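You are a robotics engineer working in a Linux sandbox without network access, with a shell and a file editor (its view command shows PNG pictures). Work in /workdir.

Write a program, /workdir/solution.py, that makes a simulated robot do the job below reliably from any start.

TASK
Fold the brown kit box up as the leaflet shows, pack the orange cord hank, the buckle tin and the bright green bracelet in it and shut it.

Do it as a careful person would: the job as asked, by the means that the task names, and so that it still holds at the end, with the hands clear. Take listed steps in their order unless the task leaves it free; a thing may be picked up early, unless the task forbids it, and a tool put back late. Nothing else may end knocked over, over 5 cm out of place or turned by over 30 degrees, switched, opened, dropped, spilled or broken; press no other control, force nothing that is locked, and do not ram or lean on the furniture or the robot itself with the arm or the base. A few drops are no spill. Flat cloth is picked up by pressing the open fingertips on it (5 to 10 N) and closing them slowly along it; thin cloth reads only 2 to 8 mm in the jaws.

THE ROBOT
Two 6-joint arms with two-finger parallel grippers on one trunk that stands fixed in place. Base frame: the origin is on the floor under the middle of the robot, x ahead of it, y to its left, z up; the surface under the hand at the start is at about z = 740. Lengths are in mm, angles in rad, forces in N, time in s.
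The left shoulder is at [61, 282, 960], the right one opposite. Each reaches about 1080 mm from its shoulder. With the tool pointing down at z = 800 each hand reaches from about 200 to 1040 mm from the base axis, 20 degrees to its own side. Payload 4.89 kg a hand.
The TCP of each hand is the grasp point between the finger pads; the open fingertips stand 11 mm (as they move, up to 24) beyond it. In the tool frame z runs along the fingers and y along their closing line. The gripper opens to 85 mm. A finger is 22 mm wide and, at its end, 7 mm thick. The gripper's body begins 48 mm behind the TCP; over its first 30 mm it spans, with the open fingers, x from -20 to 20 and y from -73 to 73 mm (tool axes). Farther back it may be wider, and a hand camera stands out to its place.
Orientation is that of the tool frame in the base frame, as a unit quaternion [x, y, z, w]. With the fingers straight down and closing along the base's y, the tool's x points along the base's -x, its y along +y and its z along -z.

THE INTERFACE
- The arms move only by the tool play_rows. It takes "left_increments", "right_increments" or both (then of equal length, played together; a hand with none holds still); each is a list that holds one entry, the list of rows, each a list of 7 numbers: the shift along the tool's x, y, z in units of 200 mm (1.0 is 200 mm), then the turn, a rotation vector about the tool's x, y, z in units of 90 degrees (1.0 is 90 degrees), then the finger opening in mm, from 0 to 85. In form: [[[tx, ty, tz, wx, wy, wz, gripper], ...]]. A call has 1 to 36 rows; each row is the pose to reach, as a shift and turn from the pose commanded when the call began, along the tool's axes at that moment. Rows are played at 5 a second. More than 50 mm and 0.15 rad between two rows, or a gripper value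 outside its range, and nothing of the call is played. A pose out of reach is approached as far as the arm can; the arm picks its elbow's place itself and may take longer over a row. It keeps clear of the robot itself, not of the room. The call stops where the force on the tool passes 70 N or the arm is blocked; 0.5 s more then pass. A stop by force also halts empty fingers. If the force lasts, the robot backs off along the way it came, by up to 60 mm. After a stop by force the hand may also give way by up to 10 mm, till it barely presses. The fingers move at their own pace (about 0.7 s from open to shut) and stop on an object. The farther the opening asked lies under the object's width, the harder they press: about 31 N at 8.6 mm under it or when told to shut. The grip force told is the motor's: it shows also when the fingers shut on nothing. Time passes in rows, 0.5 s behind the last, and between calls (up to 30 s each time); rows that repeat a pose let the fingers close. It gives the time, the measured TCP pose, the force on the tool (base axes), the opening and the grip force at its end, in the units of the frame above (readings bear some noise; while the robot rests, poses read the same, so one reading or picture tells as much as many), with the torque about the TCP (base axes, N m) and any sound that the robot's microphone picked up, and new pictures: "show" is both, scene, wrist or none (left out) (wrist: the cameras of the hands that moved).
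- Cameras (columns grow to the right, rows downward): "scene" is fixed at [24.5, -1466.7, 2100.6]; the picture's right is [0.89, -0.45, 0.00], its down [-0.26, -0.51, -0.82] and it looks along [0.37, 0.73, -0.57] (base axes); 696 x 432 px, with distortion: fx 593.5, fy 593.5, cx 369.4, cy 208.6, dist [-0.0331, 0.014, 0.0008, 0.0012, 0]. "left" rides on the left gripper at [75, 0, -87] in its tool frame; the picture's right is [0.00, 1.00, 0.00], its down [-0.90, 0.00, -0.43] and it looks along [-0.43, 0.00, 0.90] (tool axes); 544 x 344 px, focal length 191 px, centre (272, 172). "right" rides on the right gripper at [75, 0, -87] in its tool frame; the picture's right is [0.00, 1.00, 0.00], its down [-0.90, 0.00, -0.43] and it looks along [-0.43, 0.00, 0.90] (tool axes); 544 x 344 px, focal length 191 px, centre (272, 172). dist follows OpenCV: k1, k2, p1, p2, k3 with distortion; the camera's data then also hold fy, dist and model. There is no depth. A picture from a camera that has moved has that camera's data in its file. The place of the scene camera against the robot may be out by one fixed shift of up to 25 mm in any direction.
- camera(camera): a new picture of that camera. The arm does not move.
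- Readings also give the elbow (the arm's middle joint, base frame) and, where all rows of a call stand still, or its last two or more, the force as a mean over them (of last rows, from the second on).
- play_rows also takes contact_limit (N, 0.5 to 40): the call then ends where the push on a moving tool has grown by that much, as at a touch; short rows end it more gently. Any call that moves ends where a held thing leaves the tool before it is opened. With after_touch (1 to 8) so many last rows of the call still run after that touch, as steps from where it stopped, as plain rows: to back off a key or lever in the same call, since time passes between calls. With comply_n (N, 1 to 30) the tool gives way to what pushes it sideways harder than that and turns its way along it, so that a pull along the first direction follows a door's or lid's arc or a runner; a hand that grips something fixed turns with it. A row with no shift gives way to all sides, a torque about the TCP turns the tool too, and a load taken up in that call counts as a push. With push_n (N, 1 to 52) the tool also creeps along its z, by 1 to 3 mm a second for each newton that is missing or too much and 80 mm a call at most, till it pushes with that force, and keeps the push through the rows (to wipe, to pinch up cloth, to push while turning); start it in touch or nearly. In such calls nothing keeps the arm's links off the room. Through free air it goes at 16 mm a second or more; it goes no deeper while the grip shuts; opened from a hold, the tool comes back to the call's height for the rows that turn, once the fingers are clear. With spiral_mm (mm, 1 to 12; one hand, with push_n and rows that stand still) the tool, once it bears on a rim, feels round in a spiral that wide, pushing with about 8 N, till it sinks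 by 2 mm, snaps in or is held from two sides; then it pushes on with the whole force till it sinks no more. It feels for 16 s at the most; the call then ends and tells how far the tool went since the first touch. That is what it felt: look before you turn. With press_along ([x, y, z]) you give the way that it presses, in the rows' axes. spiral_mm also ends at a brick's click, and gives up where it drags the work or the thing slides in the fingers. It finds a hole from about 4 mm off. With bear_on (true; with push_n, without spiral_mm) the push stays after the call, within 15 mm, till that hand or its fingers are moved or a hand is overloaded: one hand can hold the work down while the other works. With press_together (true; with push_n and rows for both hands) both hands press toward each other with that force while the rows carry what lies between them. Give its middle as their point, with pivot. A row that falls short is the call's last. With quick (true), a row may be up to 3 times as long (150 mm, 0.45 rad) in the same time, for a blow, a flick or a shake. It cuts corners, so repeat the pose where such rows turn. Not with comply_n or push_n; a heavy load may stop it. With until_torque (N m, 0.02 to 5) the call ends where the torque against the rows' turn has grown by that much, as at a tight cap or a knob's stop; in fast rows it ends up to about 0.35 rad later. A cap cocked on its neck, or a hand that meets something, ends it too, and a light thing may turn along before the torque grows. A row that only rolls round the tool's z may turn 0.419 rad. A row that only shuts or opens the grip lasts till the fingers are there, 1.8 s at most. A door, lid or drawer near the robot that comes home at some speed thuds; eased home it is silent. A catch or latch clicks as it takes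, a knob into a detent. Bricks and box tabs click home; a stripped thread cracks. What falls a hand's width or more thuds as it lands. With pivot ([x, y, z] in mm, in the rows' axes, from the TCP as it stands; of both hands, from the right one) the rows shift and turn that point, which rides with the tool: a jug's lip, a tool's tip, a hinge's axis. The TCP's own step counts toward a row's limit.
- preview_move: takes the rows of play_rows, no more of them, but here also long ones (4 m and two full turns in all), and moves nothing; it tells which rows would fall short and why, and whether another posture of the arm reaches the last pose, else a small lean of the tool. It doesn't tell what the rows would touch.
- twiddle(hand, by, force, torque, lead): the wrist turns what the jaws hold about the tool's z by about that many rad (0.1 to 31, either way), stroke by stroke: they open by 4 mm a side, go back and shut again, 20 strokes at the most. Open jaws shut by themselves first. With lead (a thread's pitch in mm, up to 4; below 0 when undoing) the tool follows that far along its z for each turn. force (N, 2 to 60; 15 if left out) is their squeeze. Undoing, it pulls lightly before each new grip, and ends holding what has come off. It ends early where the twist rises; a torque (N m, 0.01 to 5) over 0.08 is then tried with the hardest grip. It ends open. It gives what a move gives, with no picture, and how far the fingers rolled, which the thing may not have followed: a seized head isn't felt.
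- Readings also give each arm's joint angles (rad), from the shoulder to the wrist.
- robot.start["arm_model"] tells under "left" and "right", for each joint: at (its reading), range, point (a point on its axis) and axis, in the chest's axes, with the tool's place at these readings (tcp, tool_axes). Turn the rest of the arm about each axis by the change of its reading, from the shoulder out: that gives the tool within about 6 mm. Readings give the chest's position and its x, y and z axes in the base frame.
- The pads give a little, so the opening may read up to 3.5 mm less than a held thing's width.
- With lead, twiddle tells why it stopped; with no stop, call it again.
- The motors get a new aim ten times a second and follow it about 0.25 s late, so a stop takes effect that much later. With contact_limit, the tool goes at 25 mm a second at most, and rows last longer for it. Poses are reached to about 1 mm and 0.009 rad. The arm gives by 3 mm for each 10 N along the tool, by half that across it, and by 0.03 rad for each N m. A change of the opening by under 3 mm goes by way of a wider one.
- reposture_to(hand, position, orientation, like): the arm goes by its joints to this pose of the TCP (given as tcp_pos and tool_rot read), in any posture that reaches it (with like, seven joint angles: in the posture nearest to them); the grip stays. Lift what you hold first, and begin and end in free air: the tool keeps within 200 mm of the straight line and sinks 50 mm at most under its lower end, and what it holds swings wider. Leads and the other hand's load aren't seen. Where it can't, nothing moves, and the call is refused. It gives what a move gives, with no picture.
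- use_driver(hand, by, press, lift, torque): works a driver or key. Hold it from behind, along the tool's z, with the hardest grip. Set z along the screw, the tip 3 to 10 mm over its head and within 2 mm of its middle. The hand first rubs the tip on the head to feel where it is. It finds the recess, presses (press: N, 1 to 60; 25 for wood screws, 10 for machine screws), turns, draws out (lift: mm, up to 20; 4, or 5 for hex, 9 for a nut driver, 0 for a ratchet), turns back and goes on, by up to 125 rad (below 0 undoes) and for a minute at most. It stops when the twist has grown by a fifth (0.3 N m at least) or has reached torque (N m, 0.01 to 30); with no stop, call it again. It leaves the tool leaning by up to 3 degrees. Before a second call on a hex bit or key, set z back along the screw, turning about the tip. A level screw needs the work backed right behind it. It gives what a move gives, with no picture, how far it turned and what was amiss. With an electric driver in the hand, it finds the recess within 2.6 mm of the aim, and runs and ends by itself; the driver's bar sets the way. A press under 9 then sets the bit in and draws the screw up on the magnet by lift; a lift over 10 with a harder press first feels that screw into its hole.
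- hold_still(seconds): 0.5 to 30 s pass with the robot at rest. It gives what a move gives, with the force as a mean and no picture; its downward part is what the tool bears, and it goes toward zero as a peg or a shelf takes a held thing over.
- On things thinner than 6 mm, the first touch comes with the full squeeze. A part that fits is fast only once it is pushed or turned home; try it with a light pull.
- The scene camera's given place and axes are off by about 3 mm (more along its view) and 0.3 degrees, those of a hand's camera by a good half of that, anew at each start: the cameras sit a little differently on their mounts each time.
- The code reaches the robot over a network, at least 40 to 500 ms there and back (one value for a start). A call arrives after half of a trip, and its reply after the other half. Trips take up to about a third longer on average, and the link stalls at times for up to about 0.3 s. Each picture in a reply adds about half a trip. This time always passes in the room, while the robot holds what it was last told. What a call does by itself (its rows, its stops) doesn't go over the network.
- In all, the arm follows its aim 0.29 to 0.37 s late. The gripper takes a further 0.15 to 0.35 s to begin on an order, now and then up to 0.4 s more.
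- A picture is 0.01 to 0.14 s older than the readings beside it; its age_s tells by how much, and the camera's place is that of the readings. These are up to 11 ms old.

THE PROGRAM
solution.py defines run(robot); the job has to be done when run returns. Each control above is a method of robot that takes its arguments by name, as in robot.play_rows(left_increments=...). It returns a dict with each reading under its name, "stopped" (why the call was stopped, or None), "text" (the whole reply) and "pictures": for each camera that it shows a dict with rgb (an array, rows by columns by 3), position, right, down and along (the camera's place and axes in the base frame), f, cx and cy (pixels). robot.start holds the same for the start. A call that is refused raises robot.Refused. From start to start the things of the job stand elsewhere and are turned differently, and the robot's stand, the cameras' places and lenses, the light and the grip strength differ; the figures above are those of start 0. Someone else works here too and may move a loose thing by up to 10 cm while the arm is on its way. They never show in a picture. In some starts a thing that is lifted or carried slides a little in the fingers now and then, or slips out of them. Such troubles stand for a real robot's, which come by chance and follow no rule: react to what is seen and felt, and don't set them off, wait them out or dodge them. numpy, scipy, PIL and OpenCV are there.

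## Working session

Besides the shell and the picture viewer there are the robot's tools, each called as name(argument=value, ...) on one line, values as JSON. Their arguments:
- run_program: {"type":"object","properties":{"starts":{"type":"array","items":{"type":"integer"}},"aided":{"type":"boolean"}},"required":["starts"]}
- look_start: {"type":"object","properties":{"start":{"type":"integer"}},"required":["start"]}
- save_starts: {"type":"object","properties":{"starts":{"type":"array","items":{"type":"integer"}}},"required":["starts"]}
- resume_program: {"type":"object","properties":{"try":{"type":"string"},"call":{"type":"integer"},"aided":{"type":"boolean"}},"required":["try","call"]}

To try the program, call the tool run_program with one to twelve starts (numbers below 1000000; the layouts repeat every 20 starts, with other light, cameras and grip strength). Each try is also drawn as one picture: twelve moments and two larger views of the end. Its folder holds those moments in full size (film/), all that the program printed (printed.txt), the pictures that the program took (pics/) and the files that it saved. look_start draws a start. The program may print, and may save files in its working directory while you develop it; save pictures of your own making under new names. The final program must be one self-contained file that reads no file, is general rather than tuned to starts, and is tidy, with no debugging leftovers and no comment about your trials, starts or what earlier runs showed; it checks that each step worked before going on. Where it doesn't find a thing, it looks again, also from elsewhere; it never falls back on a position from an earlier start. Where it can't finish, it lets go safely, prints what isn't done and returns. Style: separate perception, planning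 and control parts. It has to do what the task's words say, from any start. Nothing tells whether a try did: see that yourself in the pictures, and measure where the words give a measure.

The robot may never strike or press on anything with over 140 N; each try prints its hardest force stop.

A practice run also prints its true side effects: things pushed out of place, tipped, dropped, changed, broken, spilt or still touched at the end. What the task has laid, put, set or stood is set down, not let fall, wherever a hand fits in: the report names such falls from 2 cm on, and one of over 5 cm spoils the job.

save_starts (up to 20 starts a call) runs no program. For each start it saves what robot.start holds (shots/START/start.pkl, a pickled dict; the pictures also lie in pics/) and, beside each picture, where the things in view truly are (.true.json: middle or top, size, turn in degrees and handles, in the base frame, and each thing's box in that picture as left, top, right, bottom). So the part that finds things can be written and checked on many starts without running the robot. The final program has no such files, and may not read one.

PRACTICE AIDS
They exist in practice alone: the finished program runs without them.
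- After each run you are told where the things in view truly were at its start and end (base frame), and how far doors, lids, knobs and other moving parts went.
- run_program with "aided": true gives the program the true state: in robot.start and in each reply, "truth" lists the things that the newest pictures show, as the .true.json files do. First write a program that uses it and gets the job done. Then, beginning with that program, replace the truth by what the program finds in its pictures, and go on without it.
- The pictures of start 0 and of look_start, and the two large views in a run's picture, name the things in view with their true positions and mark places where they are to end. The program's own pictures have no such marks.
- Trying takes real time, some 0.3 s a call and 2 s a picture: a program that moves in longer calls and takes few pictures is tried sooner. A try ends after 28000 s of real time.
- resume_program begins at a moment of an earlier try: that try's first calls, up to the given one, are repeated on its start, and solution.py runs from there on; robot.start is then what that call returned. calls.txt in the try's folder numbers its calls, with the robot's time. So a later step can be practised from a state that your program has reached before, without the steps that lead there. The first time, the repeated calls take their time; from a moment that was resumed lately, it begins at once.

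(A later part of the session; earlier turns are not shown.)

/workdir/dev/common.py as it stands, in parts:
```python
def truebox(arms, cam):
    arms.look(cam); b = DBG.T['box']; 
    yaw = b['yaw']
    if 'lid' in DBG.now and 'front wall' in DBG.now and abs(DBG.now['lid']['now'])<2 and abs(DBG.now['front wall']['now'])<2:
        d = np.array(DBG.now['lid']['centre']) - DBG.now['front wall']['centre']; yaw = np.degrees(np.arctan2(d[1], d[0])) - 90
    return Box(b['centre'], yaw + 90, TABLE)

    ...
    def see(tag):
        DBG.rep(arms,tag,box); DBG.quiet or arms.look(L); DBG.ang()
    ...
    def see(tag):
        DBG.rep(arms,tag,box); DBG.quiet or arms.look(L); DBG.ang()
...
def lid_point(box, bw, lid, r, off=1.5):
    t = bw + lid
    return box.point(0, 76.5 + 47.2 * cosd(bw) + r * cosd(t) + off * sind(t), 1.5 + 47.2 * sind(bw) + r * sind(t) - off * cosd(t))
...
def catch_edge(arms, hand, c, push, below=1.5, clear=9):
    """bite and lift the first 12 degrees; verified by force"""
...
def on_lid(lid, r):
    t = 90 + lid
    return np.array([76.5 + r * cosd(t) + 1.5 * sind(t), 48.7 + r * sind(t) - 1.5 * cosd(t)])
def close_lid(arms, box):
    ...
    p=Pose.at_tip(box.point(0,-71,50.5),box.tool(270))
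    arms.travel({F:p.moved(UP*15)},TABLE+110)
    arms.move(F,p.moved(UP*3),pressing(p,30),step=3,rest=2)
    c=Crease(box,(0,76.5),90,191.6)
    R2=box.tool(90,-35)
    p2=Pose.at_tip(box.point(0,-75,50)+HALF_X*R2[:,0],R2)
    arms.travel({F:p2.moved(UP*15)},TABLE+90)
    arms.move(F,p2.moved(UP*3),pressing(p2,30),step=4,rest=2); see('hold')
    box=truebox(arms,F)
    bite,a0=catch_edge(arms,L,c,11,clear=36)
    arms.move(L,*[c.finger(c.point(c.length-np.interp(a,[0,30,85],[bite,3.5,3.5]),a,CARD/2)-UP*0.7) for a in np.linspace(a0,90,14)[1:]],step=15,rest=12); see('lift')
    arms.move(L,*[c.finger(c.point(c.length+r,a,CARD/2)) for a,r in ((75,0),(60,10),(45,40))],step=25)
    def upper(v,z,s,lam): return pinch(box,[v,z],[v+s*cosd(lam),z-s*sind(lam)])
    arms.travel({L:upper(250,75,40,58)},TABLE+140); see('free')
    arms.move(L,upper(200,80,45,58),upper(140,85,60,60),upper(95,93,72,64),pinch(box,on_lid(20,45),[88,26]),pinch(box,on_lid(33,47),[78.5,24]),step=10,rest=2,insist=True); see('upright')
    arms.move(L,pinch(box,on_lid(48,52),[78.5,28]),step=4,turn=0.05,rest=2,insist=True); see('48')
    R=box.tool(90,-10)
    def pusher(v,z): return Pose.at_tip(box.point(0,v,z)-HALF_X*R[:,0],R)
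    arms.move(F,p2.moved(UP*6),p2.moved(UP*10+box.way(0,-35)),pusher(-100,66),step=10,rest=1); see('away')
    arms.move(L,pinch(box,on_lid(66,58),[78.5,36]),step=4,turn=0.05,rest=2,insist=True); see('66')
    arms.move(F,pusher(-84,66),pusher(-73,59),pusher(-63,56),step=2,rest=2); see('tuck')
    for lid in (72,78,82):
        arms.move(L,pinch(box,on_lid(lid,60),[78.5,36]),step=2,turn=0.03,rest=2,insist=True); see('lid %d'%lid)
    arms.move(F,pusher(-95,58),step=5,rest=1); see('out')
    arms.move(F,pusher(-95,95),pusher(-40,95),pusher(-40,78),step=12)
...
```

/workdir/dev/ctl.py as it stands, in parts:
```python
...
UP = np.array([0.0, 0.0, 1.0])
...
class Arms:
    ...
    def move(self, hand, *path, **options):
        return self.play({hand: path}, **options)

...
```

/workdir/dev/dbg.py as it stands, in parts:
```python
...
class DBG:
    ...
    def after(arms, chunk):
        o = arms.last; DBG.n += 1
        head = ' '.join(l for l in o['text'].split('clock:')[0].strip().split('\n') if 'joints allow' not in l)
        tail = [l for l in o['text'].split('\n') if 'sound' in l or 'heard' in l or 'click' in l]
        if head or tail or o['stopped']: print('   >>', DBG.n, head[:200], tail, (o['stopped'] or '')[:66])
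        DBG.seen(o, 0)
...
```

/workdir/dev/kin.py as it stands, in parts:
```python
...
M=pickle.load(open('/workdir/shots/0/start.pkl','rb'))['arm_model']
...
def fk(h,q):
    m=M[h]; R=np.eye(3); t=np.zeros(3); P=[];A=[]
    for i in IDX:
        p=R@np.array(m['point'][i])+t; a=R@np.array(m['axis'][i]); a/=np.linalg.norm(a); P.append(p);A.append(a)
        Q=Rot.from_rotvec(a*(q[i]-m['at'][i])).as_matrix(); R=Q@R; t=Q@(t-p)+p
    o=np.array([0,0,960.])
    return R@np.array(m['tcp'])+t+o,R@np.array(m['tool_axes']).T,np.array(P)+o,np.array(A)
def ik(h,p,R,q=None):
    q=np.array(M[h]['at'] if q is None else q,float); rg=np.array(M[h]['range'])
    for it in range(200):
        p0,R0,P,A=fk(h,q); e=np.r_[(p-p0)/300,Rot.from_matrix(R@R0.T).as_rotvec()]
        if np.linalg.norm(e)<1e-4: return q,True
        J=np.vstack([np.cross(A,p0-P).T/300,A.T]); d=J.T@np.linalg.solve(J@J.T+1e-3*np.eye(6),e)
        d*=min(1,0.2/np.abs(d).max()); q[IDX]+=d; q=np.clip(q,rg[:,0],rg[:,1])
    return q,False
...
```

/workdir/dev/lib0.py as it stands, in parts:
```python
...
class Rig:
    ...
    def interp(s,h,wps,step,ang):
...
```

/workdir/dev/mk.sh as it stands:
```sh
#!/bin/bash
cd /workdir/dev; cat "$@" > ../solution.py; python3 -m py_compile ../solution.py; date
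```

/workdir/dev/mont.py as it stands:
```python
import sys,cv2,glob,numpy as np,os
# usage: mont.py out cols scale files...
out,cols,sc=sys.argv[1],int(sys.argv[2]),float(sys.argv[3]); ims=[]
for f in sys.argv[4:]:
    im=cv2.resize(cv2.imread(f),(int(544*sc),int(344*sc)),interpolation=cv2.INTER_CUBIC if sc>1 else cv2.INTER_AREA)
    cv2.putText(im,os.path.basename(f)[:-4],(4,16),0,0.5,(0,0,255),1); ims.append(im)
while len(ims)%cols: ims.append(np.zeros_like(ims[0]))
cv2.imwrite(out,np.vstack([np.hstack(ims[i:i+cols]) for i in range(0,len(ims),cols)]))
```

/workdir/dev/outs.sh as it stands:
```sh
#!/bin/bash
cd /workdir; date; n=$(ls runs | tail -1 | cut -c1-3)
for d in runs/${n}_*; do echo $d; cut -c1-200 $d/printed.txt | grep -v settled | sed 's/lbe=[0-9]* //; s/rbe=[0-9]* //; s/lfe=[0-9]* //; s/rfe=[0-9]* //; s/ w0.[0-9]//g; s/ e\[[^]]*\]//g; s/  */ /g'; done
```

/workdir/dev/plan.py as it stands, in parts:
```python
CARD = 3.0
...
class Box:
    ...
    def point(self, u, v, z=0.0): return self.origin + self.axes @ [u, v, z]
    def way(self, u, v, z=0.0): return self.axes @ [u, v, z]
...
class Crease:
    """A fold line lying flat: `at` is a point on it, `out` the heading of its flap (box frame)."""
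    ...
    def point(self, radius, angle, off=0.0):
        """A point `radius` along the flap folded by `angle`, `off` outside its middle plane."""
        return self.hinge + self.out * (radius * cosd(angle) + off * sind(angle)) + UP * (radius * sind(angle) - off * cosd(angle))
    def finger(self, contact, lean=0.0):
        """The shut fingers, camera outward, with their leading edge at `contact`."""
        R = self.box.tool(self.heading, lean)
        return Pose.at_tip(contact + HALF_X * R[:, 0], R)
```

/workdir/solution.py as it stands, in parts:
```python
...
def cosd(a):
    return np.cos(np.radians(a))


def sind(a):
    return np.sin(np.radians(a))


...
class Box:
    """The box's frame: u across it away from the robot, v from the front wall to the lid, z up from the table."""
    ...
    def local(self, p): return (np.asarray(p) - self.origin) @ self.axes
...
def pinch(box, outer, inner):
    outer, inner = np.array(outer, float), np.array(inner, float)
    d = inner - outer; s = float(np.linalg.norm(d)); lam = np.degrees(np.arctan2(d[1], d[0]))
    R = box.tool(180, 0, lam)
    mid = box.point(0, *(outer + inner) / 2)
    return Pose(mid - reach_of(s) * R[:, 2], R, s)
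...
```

```bash
cd /workdir; grep -n "blocked" runs/029_start4/printed.txt | cut -c1-400; ls runs/029_start4/pics | tail -30 | tr '\n' ' '; sed -n '320,350p' dev/common.py; cat dev/kin.py | head -40
```

```text
34:   >> 134  [] stopped in row 14 (left hand): the arm was blocked; the commanded 
177_right.json 177_right.png 179_right.json 179_right.png 181_right.json 181_right.png 183_right.json 183_right.png 186_right.json 186_right.png 188_right.json 188_right.png 190_right.json 190_right.png 192_right.json 192_right.png 194_right.json 194_right.png 197_right.json 197_right.png 199_right.json 199_right.png 202_right.json 202_right.png 203_left.json 203_left.png 206_right.json 206_right.png 207_scene.json 207_scene.png def close_lid(arms, box):
    F,L=box.front,box.back
    def see(tag, cam=None):
        DBG.rep(arms,tag,box); arms.look(cam or F); DBG.ang()
    p=Pose.at_tip(box.point(0,-71,50.5),box.tool(270))
    arms.travel({F:p.moved(UP*15)},TABLE+110)
    arms.move(F,p.moved(UP*3),pressing(p,30),step=3,rest=2); see('seat')
    c=Crease(box,(0,76.5),90,191.6)
    R2=box.tool(90,-35)
    p2=Pose.at_tip(box.point(0,-75,50)+HALF_X*R2[:,0],R2)
    arms.travel({F:p2.moved(UP*15)},TABLE+90)
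    arms.move(F,p2.moved(UP*3),pressing(p2,30),step=4,rest=2); see('hold')
    bite=bite_edge(arms,L,c,7)
    arms.move(L,*[c.finger(c.point(c.length-np.interp(a,[0,30,85],[bite,3.5,3.5]),a,CARD/2)-UP*0.7) for a in np.linspace(0,85,14)[1:]],step=15,rest=12); see('lift')
    arms.move(L,*[c.finger(c.point(c.length+r,a,CARD/2)) for a,r in ((70,0),(55,10),(35,20),(18,20))],step=25); see('free')
    path=[c.finger(box.point(0,250,60))]
    path+=[c.finger(c.point(186,a,CARD/2)-UP*35) for a in np.linspace(35,80,6)]
    path+=[c.finger(lid_point(box,bw,20,112)) for bw in (80,90)]
    arms.move(L,*path,step=15,rest=2); see('upright')
    for lid in (35,48,56,64,72,78,84,90):
        st=arms.move(L,c.finger(lid_point(box,90,lid,114+lid/30)),step=10,contact_limit=10,rest=2); see('lid %d'%lid)
        if st: break
        if lid==56:
            p=Pose.at_tip(box.point(0,-79,20)-HALF_X*R2[:,0],R2)
            arms.move(F,p2.moved(UP*3),p2.moved(UP*8+box.way(0,-45)),p.moved(box.way(0,-15)),p.moved(box.way(0,-2)),step=10,rest=1); see('stop')
    arms.move(L,arms.aim[L].moved(-UP*4),step=2,rest=30); see('press')
    arms.move(L,arms.aim[L].moved(UP*7),step=3,rest=2); see('ease')
    arms.move(L,arms.aim[L].moved(UP*100),step=10,rest=2); see('off')
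    arms.move(F,arms.aim[F].moved(box.way(0,-30)),arms.aim[F].moved(UP*120+box.way(0,-90)),step=15,rest=10); see('free')
    arms.robot.hold_still(seconds=20); see('later')

import numpy as np,pickle
from scipy.spatial.transform import Rotation as Rot
M=pickle.load(open('/workdir/shots/0/start.pkl','rb'))['arm_model']
IDX=[0,1,3,4,5,6]
def fk(h,q):
    m=M[h]; R=np.eye(3); t=np.zeros(3); P=[];A=[]
    for i in IDX:
        p=R@np.array(m['point'][i])+t; a=R@np.array(m['axis'][i]); a/=np.linalg.norm(a); P.append(p);A.append(a)
        Q=Rot.from_rotvec(a*(q[i]-m['at'][i])).as_matrix(); R=Q@R; t=Q@(t-p)+p
    o=np.array([0,0,960.])
    return R@np.array(m['tcp'])+t+o,R@np.array(m['tool_axes']).T,np.array(P)+o,np.array(A)
def ik(h,p,R,q=None):
    q=np.array(M[h]['at'] if q is None else q,float); rg=np.array(M[h]['range'])
    for it in range(200):
        p0,R0,P,A=fk(h,q); e=np.r_[(p-p0)/300,Rot.from_matrix(R@R0.T).as_rotvec()]
        if np.linalg.norm(e)<1e-4: return q,True
        J=np.vstack([np.cross(A,p0-P).T/300,A.T]); d=J.T@np.linalg.solve(J@J.T+1e-3*np.eye(6),e)
        d*=min(1,0.2/np.abs(d).max()); q[IDX]+=d; q=np.clip(q,rg[:,0],rg[:,1])
    return q,False
def frame(z,x):
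    z=np.array(z,float); z/=np.linalg.norm(z); x=np.array(x,float); x=x-z*(x@z); x/=np.linalg.norm(x); return np.column_stack([x,np.cross(z,x),z])
if __name__=='__main__':
    np.set_printoptions(precision=2,suppress=True)
    for lean,az in ((0,0),(15,0),(30,0),(20,180),(35,180),(45,180),(35,-90),(50,-90),(20,90),(35,90)):
        top=np.array([np.sin(np.radians(lean))*np.cos(np.radians(az)),np.sin(np.radians(lean))*np.sin(np.radians(az)),np.cos(np.radians(lean))])
        R=frame(-top,[-1,0,0]); s=''
        for y in (-300,-200,-100,0,100,200):
            q=None
            for x in range(500,1250,10):
                q,ok=ik('right',np.array([x,y,745.])+24*top,R,q)
                if not ok or q[3]<0.25: break
            s+=' y%d:%d'%(y,x-10)
        print('lean',lean,'az',az,s)
```

```bash
cd /workdir/dev; cat > /tmp/t1.py <<'E'
import sys; sys.path.insert(0,'/workdir/dev')
import kin, numpy as np
exec(open('/workdir/solution.py').read())
np.set_printoptions(precision=2,suppress=True)
print(np.array(kin.M['left']['range']).T, kin.M['left']['point'], kin.M['left']['axis'], kin.M['left']['tcp'],kin.M['left']['at'])
box=Box([676,0],90,740)
def upper(v,z,s,lam): return pinch(box,[v,z],[v+s*cosd(lam),z-s*sind(lam)])
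q=None
for p in (upper(250,147,40,58),upper(250,75,40,58),upper(95,93,72,64)):
    q,ok=kin.ik('left',p.p,p.R,q); print(q,ok,box.local(p.p),p.R[:,2],p.R[:,0])
E
python3 /tmp/t1.py; cd ..; python3 dev/mont.py tmp/m.png 2 1 runs/029_start4/pics/177_right.png runs/029_start4/pics/179_right.png; ls runs/029_start4/film
```

```text
[[-2.97 -1.66  0.    0.03 -1.15 -2.97 -3.05]
 [ 2.97  1.95  0.    2.86  4.76  2.97  3.05]] [[60.0, 420.0, 0.0], [60.9, 282.0, 0.0], [60.9, 282.0, 0.0], [234.8, 414.1, 387.4], [612.7, 416.4, 283.4], [613.5, 289.4, 283.4], [713.6, 290.0, 183.4]] [[0.0, 0.0, -1.0], [-0.0062, 1.0, 0.0], [0.0, 0.0, 0.0], [-0.0062, 1.0, 0.0], [0.0062, -1.0, 0.0], [1.0, 0.0062, 0.0002], [-0.0002, 0.0003, 1.0]] [713.6, 290.0, 41.4] [-0.00628, 0.42377, 0.0, 1.41564, 1.83958, 1.57045, -0.00628]
[-0.32  0.56  0.    1.75  1.84  0.64 -0.56] True [ -0.   279.55 141.88] [-0.   -0.85 -0.53] [-1.  0. -0.]
[-0.32  0.69  0.    1.78  1.99  0.64 -0.56] True [ -0.   279.55  69.88] [-0.   -0.85 -0.53] [-1.  0.  0.]
[-0.09  0.78  0.    1.8   2.39  0.46 -0.21] True [ -0.   124.58  67.38] [-0.   -0.9  -0.44] [-1.  0. -0.]
00_0s.png
01_27s.png
02_54s.png
03_77s.png
04_109s.png
05_143s.png
06_188s.png
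07_239s.png
08_298s.png
09_352s.png
10_441s.png
11_503s.png
```

```bash
cd /workdir/dev; python3 - <<'E'
s=open('common.py').read()
a=s.rindex("    box=truebox(arms,F)\n    bite,a0=catch_edge(arms,L,c,11,clear=36)")
b=s.rindex("    arms.move(L,pinch(box,on_lid(48,52)")
s=s[:a]+'''    box=truebox(arms,F)
    c=Crease(box,(0,123.7),90,144.4)
    bite,a0=catch_edge(arms,L,c,11,clear=36)
    arms.move(L,*[c.finger(c.point(c.length-bite,a,CARD/2)-UP*1.0) for a in np.linspace(a0,65,11)[1:]],step=15,rest=15); see('lift')
    arms.move(L,*[c.finger(c.point(c.length+r,a,CARD/2)) for a,r in ((60,6),(48,20),(35,50))],step=25)
    def upper(v,z,s,lam): return pinch(box,[v,z],[v+s*cosd(lam),z-s*sind(lam)])
    st=arms.move(L,upper(300,110,20,0),upper(290,80,20,30),upper(275,58,20,55),turn=0.1); see('free')
    arms.move(L,upper(225,62,22,56),upper(190,74,35,58),upper(140,85,55,58),upper(95,93,70,60),pinch(box,on_lid(30,50),[90,30]),pinch(box,on_lid(38,50),[78.5,27]),step=10,turn=0.08,rest=2,insist=True); see('upright')
'''+s[b:]
open('common.py','w').write(s)
s=open('dbg.py').read()
s=s.replace("(o['stopped'] or '')[:66]","(o['stopped'] or '')[:66 if 'held thing' in (o['stopped'] or '') else 300]")
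open('dbg.py','w').write(s)
E
./mk.sh ctl.py dbg.py plan.py common.py e14.py
```

```text
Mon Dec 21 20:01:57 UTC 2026
```

run_program(starts=[4], aided=true)

```text
start 4: the program ran to its end; ended at 519 s after 177 calls; force stops 0; side effects: none; picture: runs/030_start4/film.png
truly, at the start (base frame, mm): brown kit box middle [810.0, -25.0, 741.0], turned 7.0 degrees; orange cord hank middle [893.0, 331.0, 750.0], turned -47.0 degrees; brown kit box inside top [809.0, -24.0, 743.0], turned 7.0 degrees; buckle tin middle [967.0, -237.0, 749.0], turned -52.0 degrees; bright green bracelet middle [784.0, -339.0, 749.0], turned -34.0 degrees; brown kit box left lid wing middle [686.0, 159.0, 741.0], turned to 0.0 degrees (shut 90.0, open 0.0); brown kit box left back ear middle [688.0, 60.0, 741.0], turned to 0.0 degrees (shut 90.0, open 0.0); brown kit box left side middle [700.0, -39.0, 741.0], turned to 0.0 degrees (shut 90.0, open 0.0); brown kit box lid middle [785.0, 168.0, 741.0], turned to 0.0 degrees (shut 90.0, open 0.0); brown kit box lid flap middle [774.0, 258.0, 741.0], turned to 0.0 degrees (shut 90.0, open 0.0); brown kit box back wall middle [797.0, 74.0, 741.0], turned to -0.0 degrees (shut 90.0, open 0.0); brown kit box left front ear middle [713.0, -141.0, 741.0], turned to -0.0 degrees (shut 90.0, open 0.0)
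truly, at the end (base frame, mm): brown kit box middle [677.0, -171.0, 742.0], turned 0.0 degrees; orange cord hank middle [893.0, 331.0, 750.0], turned -47.0 degrees; brown kit box inside top [677.0, -169.0, 743.0], turned 0.0 degrees; buckle tin middle [967.0, -237.0, 749.0], turned -52.0 degrees; bright green bracelet middle [784.0, -339.0, 749.0], turned -34.0 degrees; brown kit box lid flap middle [677.0, 78.0, 826.0], turned to 68.9 degrees (shut 90.0, open 0.0); brown kit box lid middle [677.0, 16.0, 774.0], turned to 27.1 degrees (shut 90.0, open 0.0); brown kit box left back ear middle [617.0, -100.0, 765.0], turned to 94.2 degrees (shut 90.0, open 0.0); brown kit box wall top middle [677.0, -245.0, 788.0], turned to 93.4 degrees (shut 90.0, open 0.0); brown kit box right back ear middle [736.0, -99.0, 764.0], turned to 92.4 degrees (shut 90.0, open 0.0); brown kit box left lid wing middle [596.0, 11.0, 791.0], turned to 94.8 degrees (shut 90.0, open 0.0); brown kit box right lid wing middle [758.0, 11.0, 791.0], turned to 93.4 degrees (shut 90.0, open 0.0); brown kit box left side middle [590.0, -171.0, 765.0], turned to 89.7 degrees (shut 90.0, open 0.0); brown kit box right side middle [763.0, -171.0, 765.0], turned to 91.4 degrees (shut 90.0, open 0.0); brown kit box inner wall middle [677.0, -241.0, 765.0], turned to 85.7 degrees (shut 90.0, open 0.0); brown kit box back wall middle [677.0, -71.0, 742.0], turned to -0.1 degrees (shut 90.0, open 0.0)
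truly, parts that move: brown kit box left lid wing turns from 90 (shut) to 0 (open) degrees: 0 at the start, -0.3 to 160.7 on the way, 94.8 at the end; brown kit box left back ear turns from 90 (shut) to 0 (open) degrees: 0 at the start, -47.8 to 165.5 on the way, 94.2 at the end; brown kit box left side turns from 90 (shut) to 0 (open) degrees: 0 at the start, -0.4 to 151.6 on the way, 89.7 at the end; brown kit box lid turns from 90 (shut) to 0 (open) degrees: 0 at the start, -0.4 to 64.1 on the way, 27.1 at the end; brown kit box lid flap turns from 90 (shut) to 0 (open) degrees: 0 at the start, 0 to 125.3 on the way, 68.9 at the end; brown kit box back wall turns from 90 (shut) to 0 (open) degrees: -0 at the start, -0.4 to 0.5 on the way, -0.1 at the end; brown kit box left front ear turns from 90 (shut) to 0 (open) degrees: -0 at the start, -47.9 to 163.2 on the way, 90.9 at the end; brown kit box front wall turns from 90 (shut) to 0 (open) degrees: -0 at the start, -0 to 90.7 on the way, 90.7 at the end
58.8 | l tip[ 1.  47.3 46.4] e[1.  1.7 0.3] F[0.1 0.3 0.1] w67.0 | r tip[  0.4 -73.7  52.7] e[ 0.4  0.2 -1.4] F[-0.   0.6  0.1] w0.1
#159  iw=86 lbe=94 llw=95 ls=90 lid=28 lf=69 rbe=92 rlw=94 rs=91 wt=93 [677.0, -165.0, 742.0] y0.0 t0
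#160 lid 78 t461.1 | l tip[ 0.6 46.3 43.7] e[0.6 1.  0.6] F[-0.1  0.6  0.3] w67.0 | r tip[  0.4 -73.7  52.7] e[ 0.4  0.2 -1.4] F[-0.2  0.1  0. ] w0.1
#161  iw=86 lbe=94 llw=95 ls=90 lid=28 lf=69 rbe=92 rlw=93 rs=91 wt=93 [677.0, -169.0, 742.0] y0.0 t0
#162 lid 82 t463.9 | l tip[ 0.1 46.2 41.7] e[0.1 0.7 0.7] F[ 0.2  0.1 -0. ] w65.8 | r tip[  0.4 -73.7  52.7] e[ 0.4  0.2 -1.4] F[-0.1  0.2  0. ] w0.1
#163  iw=86 lbe=94 llw=95 ls=90 lid=27 lf=69 rbe=92 rlw=93 rs=91 wt=93 [677.0, -171.0, 742.0] y0.0 t0
#164 out t466.6 | l tip[ 0.1 46.2 41.7] e[0.1 0.7 0.7] F[0.4 0.2 0.8] w65.8 | r tip[   0.  -105.7   54.4] e[-0.   0.2 -1.7] F[ 0.5  0.4 -0.5] w0.1
#165  iw=86 lbe=94 llw=95 ls=90 lid=27 lf=69 rbe=92 rlw=93 rs=91 wt=93 [677.0, -171.0, 742.0] y0.0 t0
#167 press t476.4 | l tip[ 0.1 46.2 41.7] e[0.1 0.7 0.7] F[-0.1  0.2  0.1] w65.8 | r tip[  0.5 -50.7  48.6] e[ 0.5  0.2 -1.5] F[ 0.  -0.1 -0.1] w0.1
#168  iw=86 lbe=94 llw=95 ls=90 lid=27 lf=69 rbe=92 rlw=93 rs=91 wt=93 [677.0, -171.0, 742.0] y0.0 t0
#169 back off t479.5 | l tip[  0.9 106.8 121.5] e[0.9 1.3 0.5] F[-0.6  0.3 -0.3] w65.8 | r tip[  0.5 -50.7  48.6] e[ 0.5  0.2 -1.5] F[ 0.4  0.7 -0.6] w0.1
#170  iw=86 lbe=94 llw=95 ls=90 lid=27 lf=69 rbe=92 rlw=93 rs=91 wt=93 [677.0, -171.0, 742.0] y0.0 t0
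#171 free t487.0 | l tip[  0.9 106.7 121.4] e[0.9 1.2 0.4] F[0.  0.1 0.1] w65.8 | r tip[   0.2 -131.   136.6] e[ 0.2 -0.1 -1.5] F[0.  0.1 0. ] w0.1
#172  iw=86 lbe=94 llw=95 ls=90 lid=27 lf=69 rbe=92 rlw=93 rs=91 wt=93 [677.0, -171.0, 742.0] y0.0 t0
#172 free L t487.0 | l tip[  0.9 106.7 121.4] e[0.9 1.2 0.4] F[0.  0.1 0.1] w65.8 | r tip[   0.2 -131.   136.6] e[ 0.2 -0.1 -1.5] F[0.  0.1 0. ] w0.1
#173  iw=86 lbe=94 llw=95 ls=90 lid=27 lf=69 rbe=92 rlw=93 rs=91 wt=93 [677.0, -171.0, 742.0] y0.0 t0
#173 later t487.0 | l tip[  0.9 106.7 121.4] e[0.9 1.2 0.4] F[0.  0.1 0.1] w65.8 | r tip[   0.2 -131.   136.6] e[ 0.2 -0.1 -1.5] F[0.  0.1 0. ] w0.1
#174  iw=86 lbe=94 llw=95 ls=90 lid=27 lf=69 rbe=92 rlw=93 rs=91 wt=93 [677.0, -171.0, 742.0] y0.0 t0
#174 later t487.0 | l tip[  0.9 106.7 121.4] e[0.9 1.2 0.4] F[0.  0.1 0.1] w65.8 | r tip[   0.2 -131.   136.6] e[ 0.2 -0.1 -1.5] F[0.  0.1 0. ] w0.1
#175  iw=86 lbe=94 llw=95 ls=90 lid=27 lf=69 rbe=92 rlw=93 rs=91 wt=93 [677.0, -171.0, 742.0] y0.0 t0
```

```bash
cd /workdir; dev/outs.sh | sed -n '/click/,$p' | sed 's/llw=94 //; s/rlw=94 //; s/ls=9[01] //; s/rs=9[01] //'
```

```text
 >> 130 ['heard: click, click'] 
#132 hold t397.3 | l tip[-60.4 332.2 214.3] F[-0.2 0. 0.1] | r tip[ -0.8 -65.7 55.5] F[-6. -0.5 24.5]
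#133 fw=90 iw=89 ls=89 lf=61 rs=92 wt=90 [673.0, -4.0, 742.0] y0.0 t0
 bite 4.0 [-2.4 11.1 10.1] [ 1.4 279. 1.7]
 caught [0.9 7.7 0.1]
#138 lift t415.8 | l tip[ 0.8 195.9 128.9] F[1.5 4.8 7.3] | r tip[ 1.6 -65.8 55.4] F[-2. -4.1 23.6]
#139 fw=91 iw=89 llw=95 ls=89 lid=64 lf=62 rs=92 wt=90 [674.0, -6.0, 741.0] y0.0 t0
 >> 141 [] stopped in row 25 (left hand): the arm was blocked (forearm on something outside); the commanded pose is now the measured one
#143 free t426.5 | l tip[ -0.3 291.2 68.4] F[ 0.4 0.4 -0.4] w20.0 | r tip[ 1.8 -65.1 55.5] F[-5.4 0.4 31.9]
#144 fw=90 iw=88 llw=95 ls=89 lid=30 lf=61 rs=92 wt=91 [675.0, -5.0, 742.0] y0.0 t0
 >> 145 [] stopped in row 4 (left hand): the arm was blocked (forearm on something outside); the commanded pose is now the measured one
#147 upright t430.8 | l tip[ 0.6 272.7 66. ] F[-0.5 -0.2 0.4] w21.8 | r tip[ 2.7 -65. 55.4] F[-1.7 0.3 30.5]
#148 fw=90 iw=88 llw=95 ls=89 lid=28 lf=61 rs=92 wt=92 [675.0, -5.0, 742.0] y0.0 t0
#150 48 t444.2 | l tip[-0.4 53.1 52.6] F[-0.2 -0. 0.3] w69.7 | r tip[ 0.5 -64.8 41.6] F[-0. 0.1 0. ]
#151 iw=86 llw=95 lid=26 lf=74 rs=92 wt=94 [677.0, -145.0, 742.0] y0.0 t0
#152 away t447.7 | l tip[-0.3 53.2 52.6] F[-0.6 0.1 -0.3] w69.7 | r tip[ 0.2 -110.5 62.9] F[0.9 0.3 0.2]
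#153 iw=86 llw=95 lid=26 lf=72 rs=92 wt=94 [677.0, -146.0, 742.0] y0.0 t0
#154 66 t450.8 | l tip[ 0.4 48.3 49.8] F[-0.1 0.5 -0.1] w67.0 | r tip[ 0.2 -110.6 62.9] F[-0.1 0.1 -0.1]
#155 iw=86 llw=95 lid=29 lf=69 rs=92 wt=94 [677.0, -159.0, 742.0] y0.0 t0
#156 tuck t456.5 | l tip[ 0.4 48.4 49.8] F[0.2 0.2 0. ] w67.0 | r tip[ 0.4 -73.7 52.7] F[-0.1 -0.1 -0.2]
#157 iw=86 llw=95 lid=28 lf=69 rs=92 wt=93 [677.0, -159.0, 742.0] y0.0 t0
#158 lid 72 t458.8 | l tip[ 1. 47.3 46.4] F[0.1 0.3 0.1] w67.0 | r tip[ 0.4 -73.7 52.7] F[-0. 0.6 0.1]
#159 iw=86 llw=95 lid=28 lf=69 wt=93 [677.0, -165.0, 742.0] y0.0 t0
#160 lid 78 t461.1 | l tip[ 0.6 46.3 43.7] F[-0.1 0.6 0.3] w67.0 | r tip[ 0.4 -73.7 52.7] F[-0.2 0.1 0. ]
#161 iw=86 llw=95 lid=28 lf=69 rlw=93 wt=93 [677.0, -169.0, 742.0] y0.0 t0
#162 lid 82 t463.9 | l tip[ 0.1 46.2 41.7] F[ 0.2 0.1 -0. ] w65.8 | r tip[ 0.4 -73.7 52.7] F[-0.1 0.2 0. ]
#163 iw=86 llw=95 lid=27 lf=69 rlw=93 wt=93 [677.0, -171.0, 742.0] y0.0 t0
#164 out t466.6 | l tip[ 0.1 46.2 41.7] F[0.4 0.2 0.8] w65.8 | r tip[ 0. -105.7 54.4] F[ 0.5 0.4 -0.5]
#165 iw=86 llw=95 lid=27 lf=69 rlw=93 wt=93 [677.0, -171.0, 742.0] y0.0 t0
#167 press t476.4 | l tip[ 0.1 46.2 41.7] F[-0.1 0.2 0.1] w65.8 | r tip[ 0.5 -50.7 48.6] F[ 0. -0.1 -0.1]
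#168 iw=86 llw=95 lid=27 lf=69 rlw=93 wt=93 [677.0, -171.0, 742.0] y0.0 t0
#169 back off t479.5 | l tip[ 0.9 106.8 121.5] F[-0.6 0.3 -0.3] w65.8 | r tip[ 0.5 -50.7 48.6] F[ 0.4 0.7 -0.6]
#170 iw=86 llw=95 lid=27 lf=69 rlw=93 wt=93 [677.0, -171.0, 742.0] y0.0 t0
#171 free t487.0 | l tip[ 0.9 106.7 121.4] F[0. 0.1 0.1] w65.8 | r tip[ 0.2 -131. 136.6] F[0. 0.1 0. ]
#172 iw=86 llw=95 lid=27 lf=69 rlw=93 wt=93 [677.0, -171.0, 742.0] y0.0 t0
#172 free L t487.0 | l tip[ 0.9 106.7 121.4] F[0. 0.1 0.1] w65.8 | r tip[ 0.2 -131. 136.6] F[0. 0.1 0. ]
#173 iw=86 llw=95 lid=27 lf=69 rlw=93 wt=93 [677.0, -171.0, 742.0] y0.0 t0
#173 later t487.0 | l tip[ 0.9 106.7 121.4] F[0. 0.1 0.1] w65.8 | r tip[ 0.2 -131. 136.6] F[0. 0.1 0. ]
#174 iw=86 llw=95 lid=27 lf=69 rlw=93 wt=93 [677.0, -171.0, 742.0] y0.0 t0
#174 later t487.0 | l tip[ 0.9 106.7 121.4] F[0. 0.1 0.1] w65.8 | r tip[ 0.2 -131. 136.6] F[0. 0.1 0. ]
#175 iw=86 llw=95 lid=27 lf=69 rlw=93 wt=93 [677.0, -171.0, 742.0] y0.0 t0
```

```bash
cd /workdir/dev; cat > /tmp/t1.py <<'E'
import sys; sys.path.insert(0,'/workdir/dev')
import kin, numpy as np
exec(open('/workdir/solution.py').read())
np.set_printoptions(precision=2,suppress=True)
box=Box([676,0],90,740)
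def upper(v,z,s,lam): return pinch(box,[v,z],[v+s*cosd(lam),z-s*sind(lam)])
q=None
for p in (upper(300,110,20,0),upper(290,80,20,30),upper(250,147,40,58),upper(275,58,20,55),upper(95,93,72,64)):
    q,ok=kin.ik('left',p.p,p.R,q); P=kin.fk('left',q)[2]; print(q,ok,P[2:].round(0).tolist())
E
python3 /tmp/t1.py; cd ..; ls runs/030_start4/film;  python3 -c "
import json;print(json.load(open('shots/4/pics/000_scene.json')))"; python3 dev/mont.py tmp/m.png 2 1 runs/030_start4/film/09*.png runs/030_start4/film/10*.png
```

```text
[-0.04  0.46  0.    1.72  2.18  1.57 -0.04] True [[250.0, 420.0, 1340.0], [571.0, 433.0, 1116.0], [576.0, 306.0, 1116.0], [676.0, 310.0, 1016.0]]
[-0.24  0.53  0.    1.79  2.19  1.06 -0.27] True [[271.0, 464.0, 1326.0], [550.0, 532.0, 1059.0], [580.0, 408.0, 1059.0], [676.0, 382.0, 959.0]]
[-0.32  0.56  0.    1.75  1.84  0.64 -0.56] True [[277.0, 485.0, 1320.0], [551.0, 577.0, 1055.0], [591.0, 456.0, 1055.0], [676.0, 400.0, 957.0]]
[-0.34  0.68  0.    1.77  2.01  0.69 -0.56] True [[315.0, 504.0, 1290.0], [548.0, 588.0, 986.0], [591.0, 468.0, 986.0], [676.0, 417.0, 885.0]]
[-0.09  0.78  0.    1.8   2.39  0.46 -0.21] True [[357.0, 440.0, 1263.0], [566.0, 460.0, 932.0], [578.0, 333.0, 932.0], [676.0, 252.0, 870.0]]
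00_0s.png
01_26s.png
02_48s.png
03_83s.png
04_118s.png
05_156s.png
06_189s.png
07_239s.png
08_302s.png
09_385s.png
10_457s.png
11_519s.png
{'position': [517.7, -505.8, 1569.6], 'right': [0.8544, -0.5196, 0.0], 'down': [-0.4108, -0.6754, -0.6125], 'along': [0.3183, 0.5233, -0.7905], 'f': 426.0, 'cx': 369.4, 'cy': 208.6, 'fy': 426.0, 'dist': [-0.0331, 0.014, 0.0008, 0.0012, 0], 'model': 'radial', 'age_s': 0.035}
```

View /workdir/tmp/m.png

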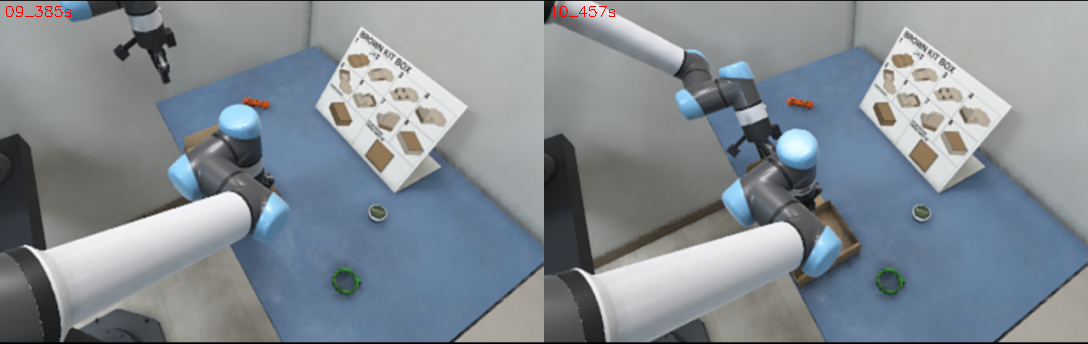

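```bash
cd /workdir; python3 dev/mont.py tmp/m.png 4 0.55 $(for i in $(seq 0 19); do echo shots/$i/pics/000_scene.png; done); python3 - <<'E'
import json,glob
for i in range(20):
    T={}
    for f in glob.glob(f'/workdir/shots/{i}/pics/*.true.json'):
        for t in json.load(open(f))['things']: T[t['name']]=t
    g=lambda n:(T[n]['centre'][:2],T[n]['yaw']) if n in T else None
    print(i,*[g(n) for n in ('brown kit box','orange cord hank','buckle tin','bright green bracelet')],[ (n,T[n].get('centre')) for n in T if 'box' not in n and n not in ('orange cord hank','buckle tin','bright green bracelet')])
E
```

```text
0 ([821.0, 51.0], -10.0) ([889.0, 453.0], -51.0) ([809.0, -230.0], 167.0) ([942.0, -225.0], -32.0) []
1 ([751.0, 109.0], -156.0) ([881.0, 345.0], 69.0) ([665.0, -174.0], -18.0) ([827.0, -306.0], 65.0) []
2 ([811.0, -11.0], 20.0) ([910.0, 491.0], -25.0) ([721.0, -263.0], 91.0) ([912.0, -328.0], 156.0) []
3 ([774.0, 43.0], 159.0) ([866.0, 345.0], -116.0) ([709.0, -350.0], 14.0) ([967.0, -113.0], -45.0) []
4 ([810.0, -25.0], 7.0) ([893.0, 331.0], -47.0) ([967.0, -237.0], -52.0) ([784.0, -339.0], -34.0) []
5 ([752.0, 67.0], 27.0) ([834.0, 496.0], 164.0) ([779.0, -208.0], 117.0) ([878.0, -168.0], -62.0) []
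6 ([831.0, 86.0], 176.0) ([970.0, 308.0], -16.0) ([751.0, -286.0], -148.0) ([924.0, -295.0], 74.0) []
7 ([776.0, 257.0], 165.0) ([945.0, 510.0], 93.0) ([746.0, -177.0], 81.0) ([996.0, -236.0], 101.0) []
8 ([780.0, 58.0], 11.0) ([885.0, 441.0], 74.0) ([790.0, -182.0], -62.0) ([781.0, -310.0], -130.0) []
9 ([739.0, 11.0], -2.0) ([923.0, 377.0], -96.0) ([711.0, -232.0], 122.0) ([937.0, -300.0], 91.0) []
10 ([734.0, 59.0], -26.0) ([787.0, 487.0], 44.0) ([848.0, -209.0], -76.0) ([834.0, -330.0], 27.0) []
11 ([818.0, 98.0], 149.0) ([887.0, 475.0], 85.0) ([782.0, -246.0], -146.0) ([913.0, -189.0], -162.0) []
12 ([739.0, -50.0], -30.0) ([772.0, 295.0], -112.0) ([755.0, -311.0], 6.0) ([909.0, -359.0], 0.0) []
13 ([809.0, 34.0], 29.0) ([902.0, 372.0], 20.0) ([916.0, -201.0], 98.0) ([780.0, -203.0], 152.0) []
14 ([766.0, -78.0], -10.0) ([679.0, 281.0], 43.0) ([777.0, -325.0], 146.0) ([904.0, -292.0], 122.0) []
15 ([772.0, -33.0], -140.0) ([827.0, 403.0], 37.0) ([696.0, -230.0], -106.0) ([769.0, -343.0], 167.0) []
16 ([809.0, 2.0], 23.0) ([932.0, 300.0], -25.0) ([689.0, -251.0], 102.0) ([883.0, -274.0], -150.0) []
17 ([820.0, 1.0], -7.0) ([912.0, 544.0], 27.0) ([858.0, -270.0], 108.0) ([1042.0, -85.0], 7.0) []
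18 ([819.0, 33.0], 9.0) ([995.0, 408.0], 167.0) ([715.0, -321.0], 101.0) ([1020.0, -161.0], 126.0) []
19 ([801.0, 32.0], -1.0) ([799.0, 419.0], 171.0) ([847.0, -226.0], -56.0) ([955.0, -138.0], 143.0) []
```

View /workdir/tmp/m.png

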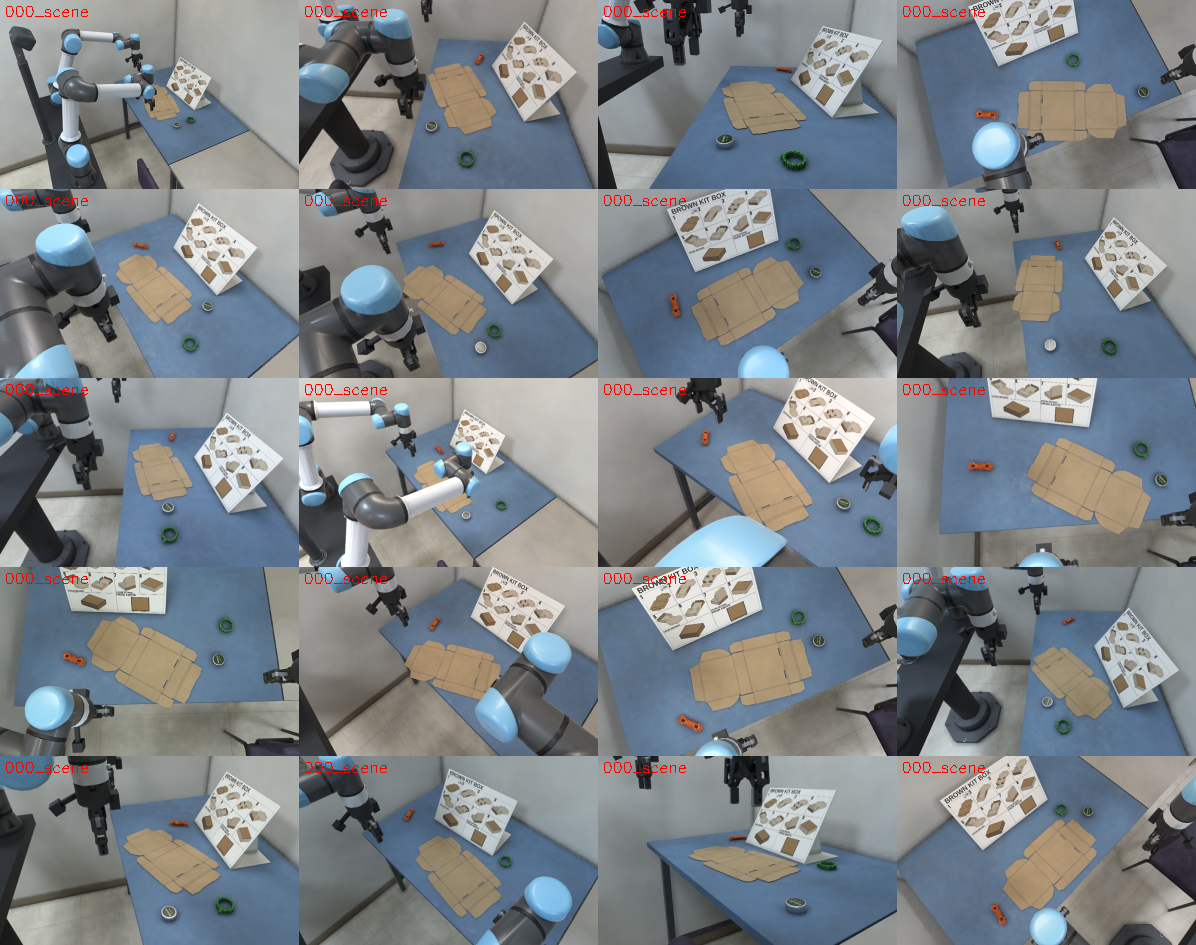

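```bash
cd /workdir/dev; python3 - <<'E'
s=open('common.py').read()
a=s.rindex("    arms.move(L,*[c.finger(c.point(c.length-bite,a,CARD/2)-UP*1.0)")
b=s.rindex("    arms.move(L,pinch(box,on_lid(48,52)")
s=s[:a]+'''    arms.move(L,*[c.finger(c.point(c.length-bite,a,CARD/2)-UP*1.0) for a in np.linspace(a0,58,10)[1:]],step=15,rest=15)
    arms.move(L,*[c.finger(c.point(c.length+r,a,CARD/2),k) for a,r,k in ((54,6,0),(42,20,5),(28,35,15),(15,22,20))],step=25); see('dropped')
    path=[]
    for bw in (-10,0,15,30,45):
        lean=np.interp(bw,[0,45],[20,15])
        path.append(c.finger(lid_point(box,bw,35,143)-18*box.way(0,sind(lean),cosd(lean)),lean))
    arms.move(L,*path,step=12); see('half')
    arms.move(L,*[c.finger(lid_point(box,bw,38,r),15) for bw,r in ((55,122),(70,115),(88,105))],step=12,rest=15); see('wall up')
    def upper(v,z,s,lam): return pinch(box,[v,z],[v+s*cosd(lam),z-s*sind(lam)])
    arms.move(L,*[c.finger(box.point(0,v,z),15) for v,z in ((80,145),(150,130),(215,120))],step=25)
    st=arms.move(L,upper(200,110,20,15),upper(165,92,60,45),turn=0.1); see('free')
    arms.move(L,upper(115,92,66,52),upper(85,93,70,56),pinch(box,on_lid(30,50),[92,32]),pinch(box,on_lid(40,50),[78.5,28]),step=10,turn=0.08,rest=2,insist=True); see('upright')
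'''+s[b:]
open('common.py','w').write(s)
E
./mk.sh ctl.py dbg.py plan.py common.py e14.py
```

```text
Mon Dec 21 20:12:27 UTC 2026
```

run_program(starts=[4], aided=true)

```text
start 4: the program ran to its end; ended at 508 s after 166 calls; force stops 0; side effects: kit box lid is still touched; picture: runs/031_start4/film.png
truly, at the start (base frame, mm): brown kit box middle [810.0, -25.0, 741.0], turned 7.0 degrees; orange cord hank middle [893.0, 331.0, 750.0], turned -47.0 degrees; brown kit box inside top [809.0, -24.0, 743.0], turned 7.0 degrees; buckle tin middle [967.0, -237.0, 749.0], turned -52.0 degrees; bright green bracelet middle [784.0, -339.0, 749.0], turned -34.0 degrees; brown kit box left lid wing middle [686.0, 159.0, 741.0], turned to 0.0 degrees (shut 90.0, open 0.0); brown kit box left back ear middle [688.0, 60.0, 741.0], turned to 0.0 degrees (shut 90.0, open 0.0); brown kit box left side middle [700.0, -39.0, 741.0], turned to 0.0 degrees (shut 90.0, open 0.0); brown kit box lid middle [785.0, 168.0, 741.0], turned to 0.0 degrees (shut 90.0, open 0.0); brown kit box lid flap middle [774.0, 258.0, 741.0], turned to 0.0 degrees (shut 90.0, open 0.0); brown kit box back wall middle [797.0, 74.0, 741.0], turned to -0.0 degrees (shut 90.0, open 0.0); brown kit box left front ear middle [713.0, -141.0, 741.0], turned to -0.0 degrees (shut 90.0, open 0.0)
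truly, at the end (base frame, mm): brown kit box middle [679.0, -40.0, 741.0], turned 0.0 degrees; orange cord hank middle [893.0, 331.0, 750.0], turned -47.0 degrees; brown kit box inside top [679.0, -38.0, 743.0], turned 0.0 degrees; buckle tin middle [967.0, -237.0, 749.0], turned -52.0 degrees; bright green bracelet middle [784.0, -339.0, 749.0], turned -34.0 degrees; brown kit box lid flap middle [678.0, 47.0, 901.0], turned to 62.9 degrees (shut 90.0, open 0.0); brown kit box lid middle [678.0, 74.0, 824.0], turned to 83.6 degrees (shut 90.0, open 0.0); brown kit box left lid wing middle [598.0, 55.0, 824.0], turned to 94.9 degrees (shut 90.0, open 0.0); brown kit box wall top middle [679.0, -113.0, 788.0], turned to 91.7 degrees (shut 90.0, open 0.0); brown kit box front wall middle [679.0, -116.0, 765.0], turned to 89.4 degrees (shut 90.0, open 0.0); brown kit box inner wall middle [679.0, -109.0, 765.0], turned to 87.4 degrees (shut 90.0, open 0.0); brown kit box back wall middle [678.0, 60.0, 747.0], turned to 13.6 degrees (shut 90.0, open 0.0); brown kit box left front ear middle [621.0, -113.0, 765.0], turned to 89.6 degrees (shut 90.0, open 0.0); brown kit box left back ear middle [617.0, 27.0, 765.0], turned to 103.3 degrees (shut 90.0, open 0.0); brown kit box right back ear middle [739.0, 28.0, 765.0], turned to 103.4 degrees (shut 90.0, open 0.0); brown kit box left side middle [592.0, -40.0, 765.0], turned to 89.4 degrees (shut 90.0, open 0.0)
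truly, parts that move: brown kit box left lid wing turns from 90 (shut) to 0 (open) degrees: 0 at the start, -0.4 to 160.6 on the way, 94.9 at the end; brown kit box left back ear turns from 90 (shut) to 0 (open) degrees: 0 at the start, -53.7 to 172 on the way, 103.3 at the end; brown kit box left side turns from 90 (shut) to 0 (open) degrees: 0 at the start, -0.5 to 153.2 on the way, 89.4 at the end; brown kit box lid turns from 90 (shut) to 0 (open) degrees: 0 at the start, -0.2 to 127.2 on the way, 83.6 at the end; brown kit box lid flap turns from 90 (shut) to 0 (open) degrees: 0 at the start, 0 to 108.2 on the way, 62.9 at the end; brown kit box back wall turns from 90 (shut) to 0 (open) degrees: -0 at the start, -0.4 to 30.3 on the way, 13.6 at the end; brown kit box left front ear turns from 90 (shut) to 0 (open) degrees: -0 at the start, -53.8 to 163.6 on the way, 89.6 at the end; brown kit box front wall turns from 90 (shut) to 0 (open) degrees: -0 at the start, -0 to 90.7 on the way, 89.4 at the end
0.1  0.1] w0.3
#148  bw=16 fw=89 iw=87 lbe=168 lfe=90 llw=102 lid=124 lf=62 rfe=90 rlw=100 wt=92 [677.0, -43.0, 741.0] y0.0 t0
#149 lid 78 t450.9 | l tip[ 0.7 46.  43.8] e[0.8 0.7 0.7] F[0.6 2.5 4.7] w67.0 | r tip[ -1.  -74.6  55. ] e[-1.2 -0.8  0.9] F[-0.  -1.6 -0. ] w0.3
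#150  bw=14 fw=89 iw=87 lbe=169 lfe=90 llw=101 lid=127 lf=60 rfe=90 rlw=100 wt=92 [677.0, -46.0, 741.0] y0.0 t0
#151 lid 82 t453.0 | l tip[ 0.7 45.5 44.8] e[0.7 0.2 3.7] F[-1.5  1.9 10.8] w68.4 | r tip[ -1.  -74.6  55.1] e[-1.2 -0.8  1. ] F[ 0.2 -2.8  0.2] w0.3
#152  bw=14 fw=89 iw=87 lbe=169 lfe=90 llw=101 lid=127 lf=59 rfe=90 rlw=100 wt=92 [677.0, -46.0, 741.0] y0.0 t0
#153 out t455.7 | l tip[ 0.5 45.1 41.4] e[ 0.5 -0.4  0.4] F[-0.4  0.3  3.5] w66.8 | r tip[  -0.7 -106.1   57.7] e[-0.9 -0.3  1.6] F[-0.3  1.3 -0.5] w0.3
#154  bw=20 fw=89 iw=87 lbe=171 lfe=90 llw=101 lid=127 lf=51 rfe=90 rlw=100 wt=92 [677.0, -46.0, 741.0] y0.0 t0
#156 press t465.4 | l tip[ 0.3 46.  40. ] e[ 0.4  0.4 -1. ] F[-0.1  1.6  2. ] w66.8 | r tip[ -0.7 -51.6  51.4] e[-0.9 -0.8  1.3] F[ 0.  -2.1  1.4] w0.3
#157  bw=30 fw=89 iw=87 lbe=172 lfe=90 llw=105 lid=127 lf=105 rfe=90 rlw=105 wt=92 [678.0, -22.0, 741.0] y0.0 t0
#158 back off t468.5 | l tip[  0.9 105.8 119. ] e[ 1.   0.2 -2. ] F[ 0.2  0.1 -0.8] w66.1 | r tip[ -0.7 -51.2  50.9] e[-0.9 -0.4  0.8] F[ 0.5 -0.1  0.8] w0.3
#159  fw=89 iw=87 lbe=103 lfe=90 llw=95 ls=89 lid=84 lf=63 rfe=90 rs=89 wt=92 [679.0, -38.0, 741.0] y0.0 t0
#160 free t476.1 | l tip[  0.9 105.8 119. ] e[ 1.   0.2 -2. ] F[0.1 0.  0. ] w66.1 | r tip[  -0.6 -130.3  139.1] e[-0.8  0.5  1. ] F[-0.1  0.  -0.1] w0.3
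#161  bw=14 fw=89 iw=87 lbe=103 lfe=90 llw=95 lid=84 lf=63 rfe=90 rlw=92 wt=92 [679.0, -39.0, 741.0] y0.0 t0
#161 free L t476.1 | l tip[  0.9 105.8 119. ] e[ 1.   0.2 -2. ] F[0.1 0.  0. ] w66.1 | r tip[  -0.6 -130.3  139.1] e[-0.8  0.5  1. ] F[-0.1  0.  -0.1] w0.3
#162  bw=14 fw=89 iw=87 lbe=103 lfe=90 llw=95 lid=84 lf=63 rfe=90 rlw=92 wt=92 [679.0, -39.0, 741.0] y0.0 t0
#162 later t476.1 | l tip[  0.9 105.8 119. ] e[ 1.   0.2 -2. ] F[0.1 0.  0. ] w66.1 | r tip[  -0.6 -130.3  139.1] e[-0.8  0.5  1. ] F[-0.1  0.  -0.1] w0.3
#163  bw=14 fw=89 iw=87 lbe=103 lfe=90 llw=95 lid=84 lf=63 rfe=90 rlw=92 wt=92 [679.0, -40.0, 741.0] y0.0 t0
#163 later t476.1 | l tip[  0.9 105.8 119. ] e[ 1.   0.2 -2. ] F[0.1 0.  0. ] w66.1 | r tip[  -0.6 -130.3  139.1] e[-0.8  0.5  1. ] F[-0.1  0.  -0.1] w0.3
#164  bw=14 fw=89 iw=87 lbe=103 lfe=90 llw=95 ls=89 lid=84 lf=63 rbe=103 wt=92 [679.0, -40.0, 741.0] y0.0 t0
```

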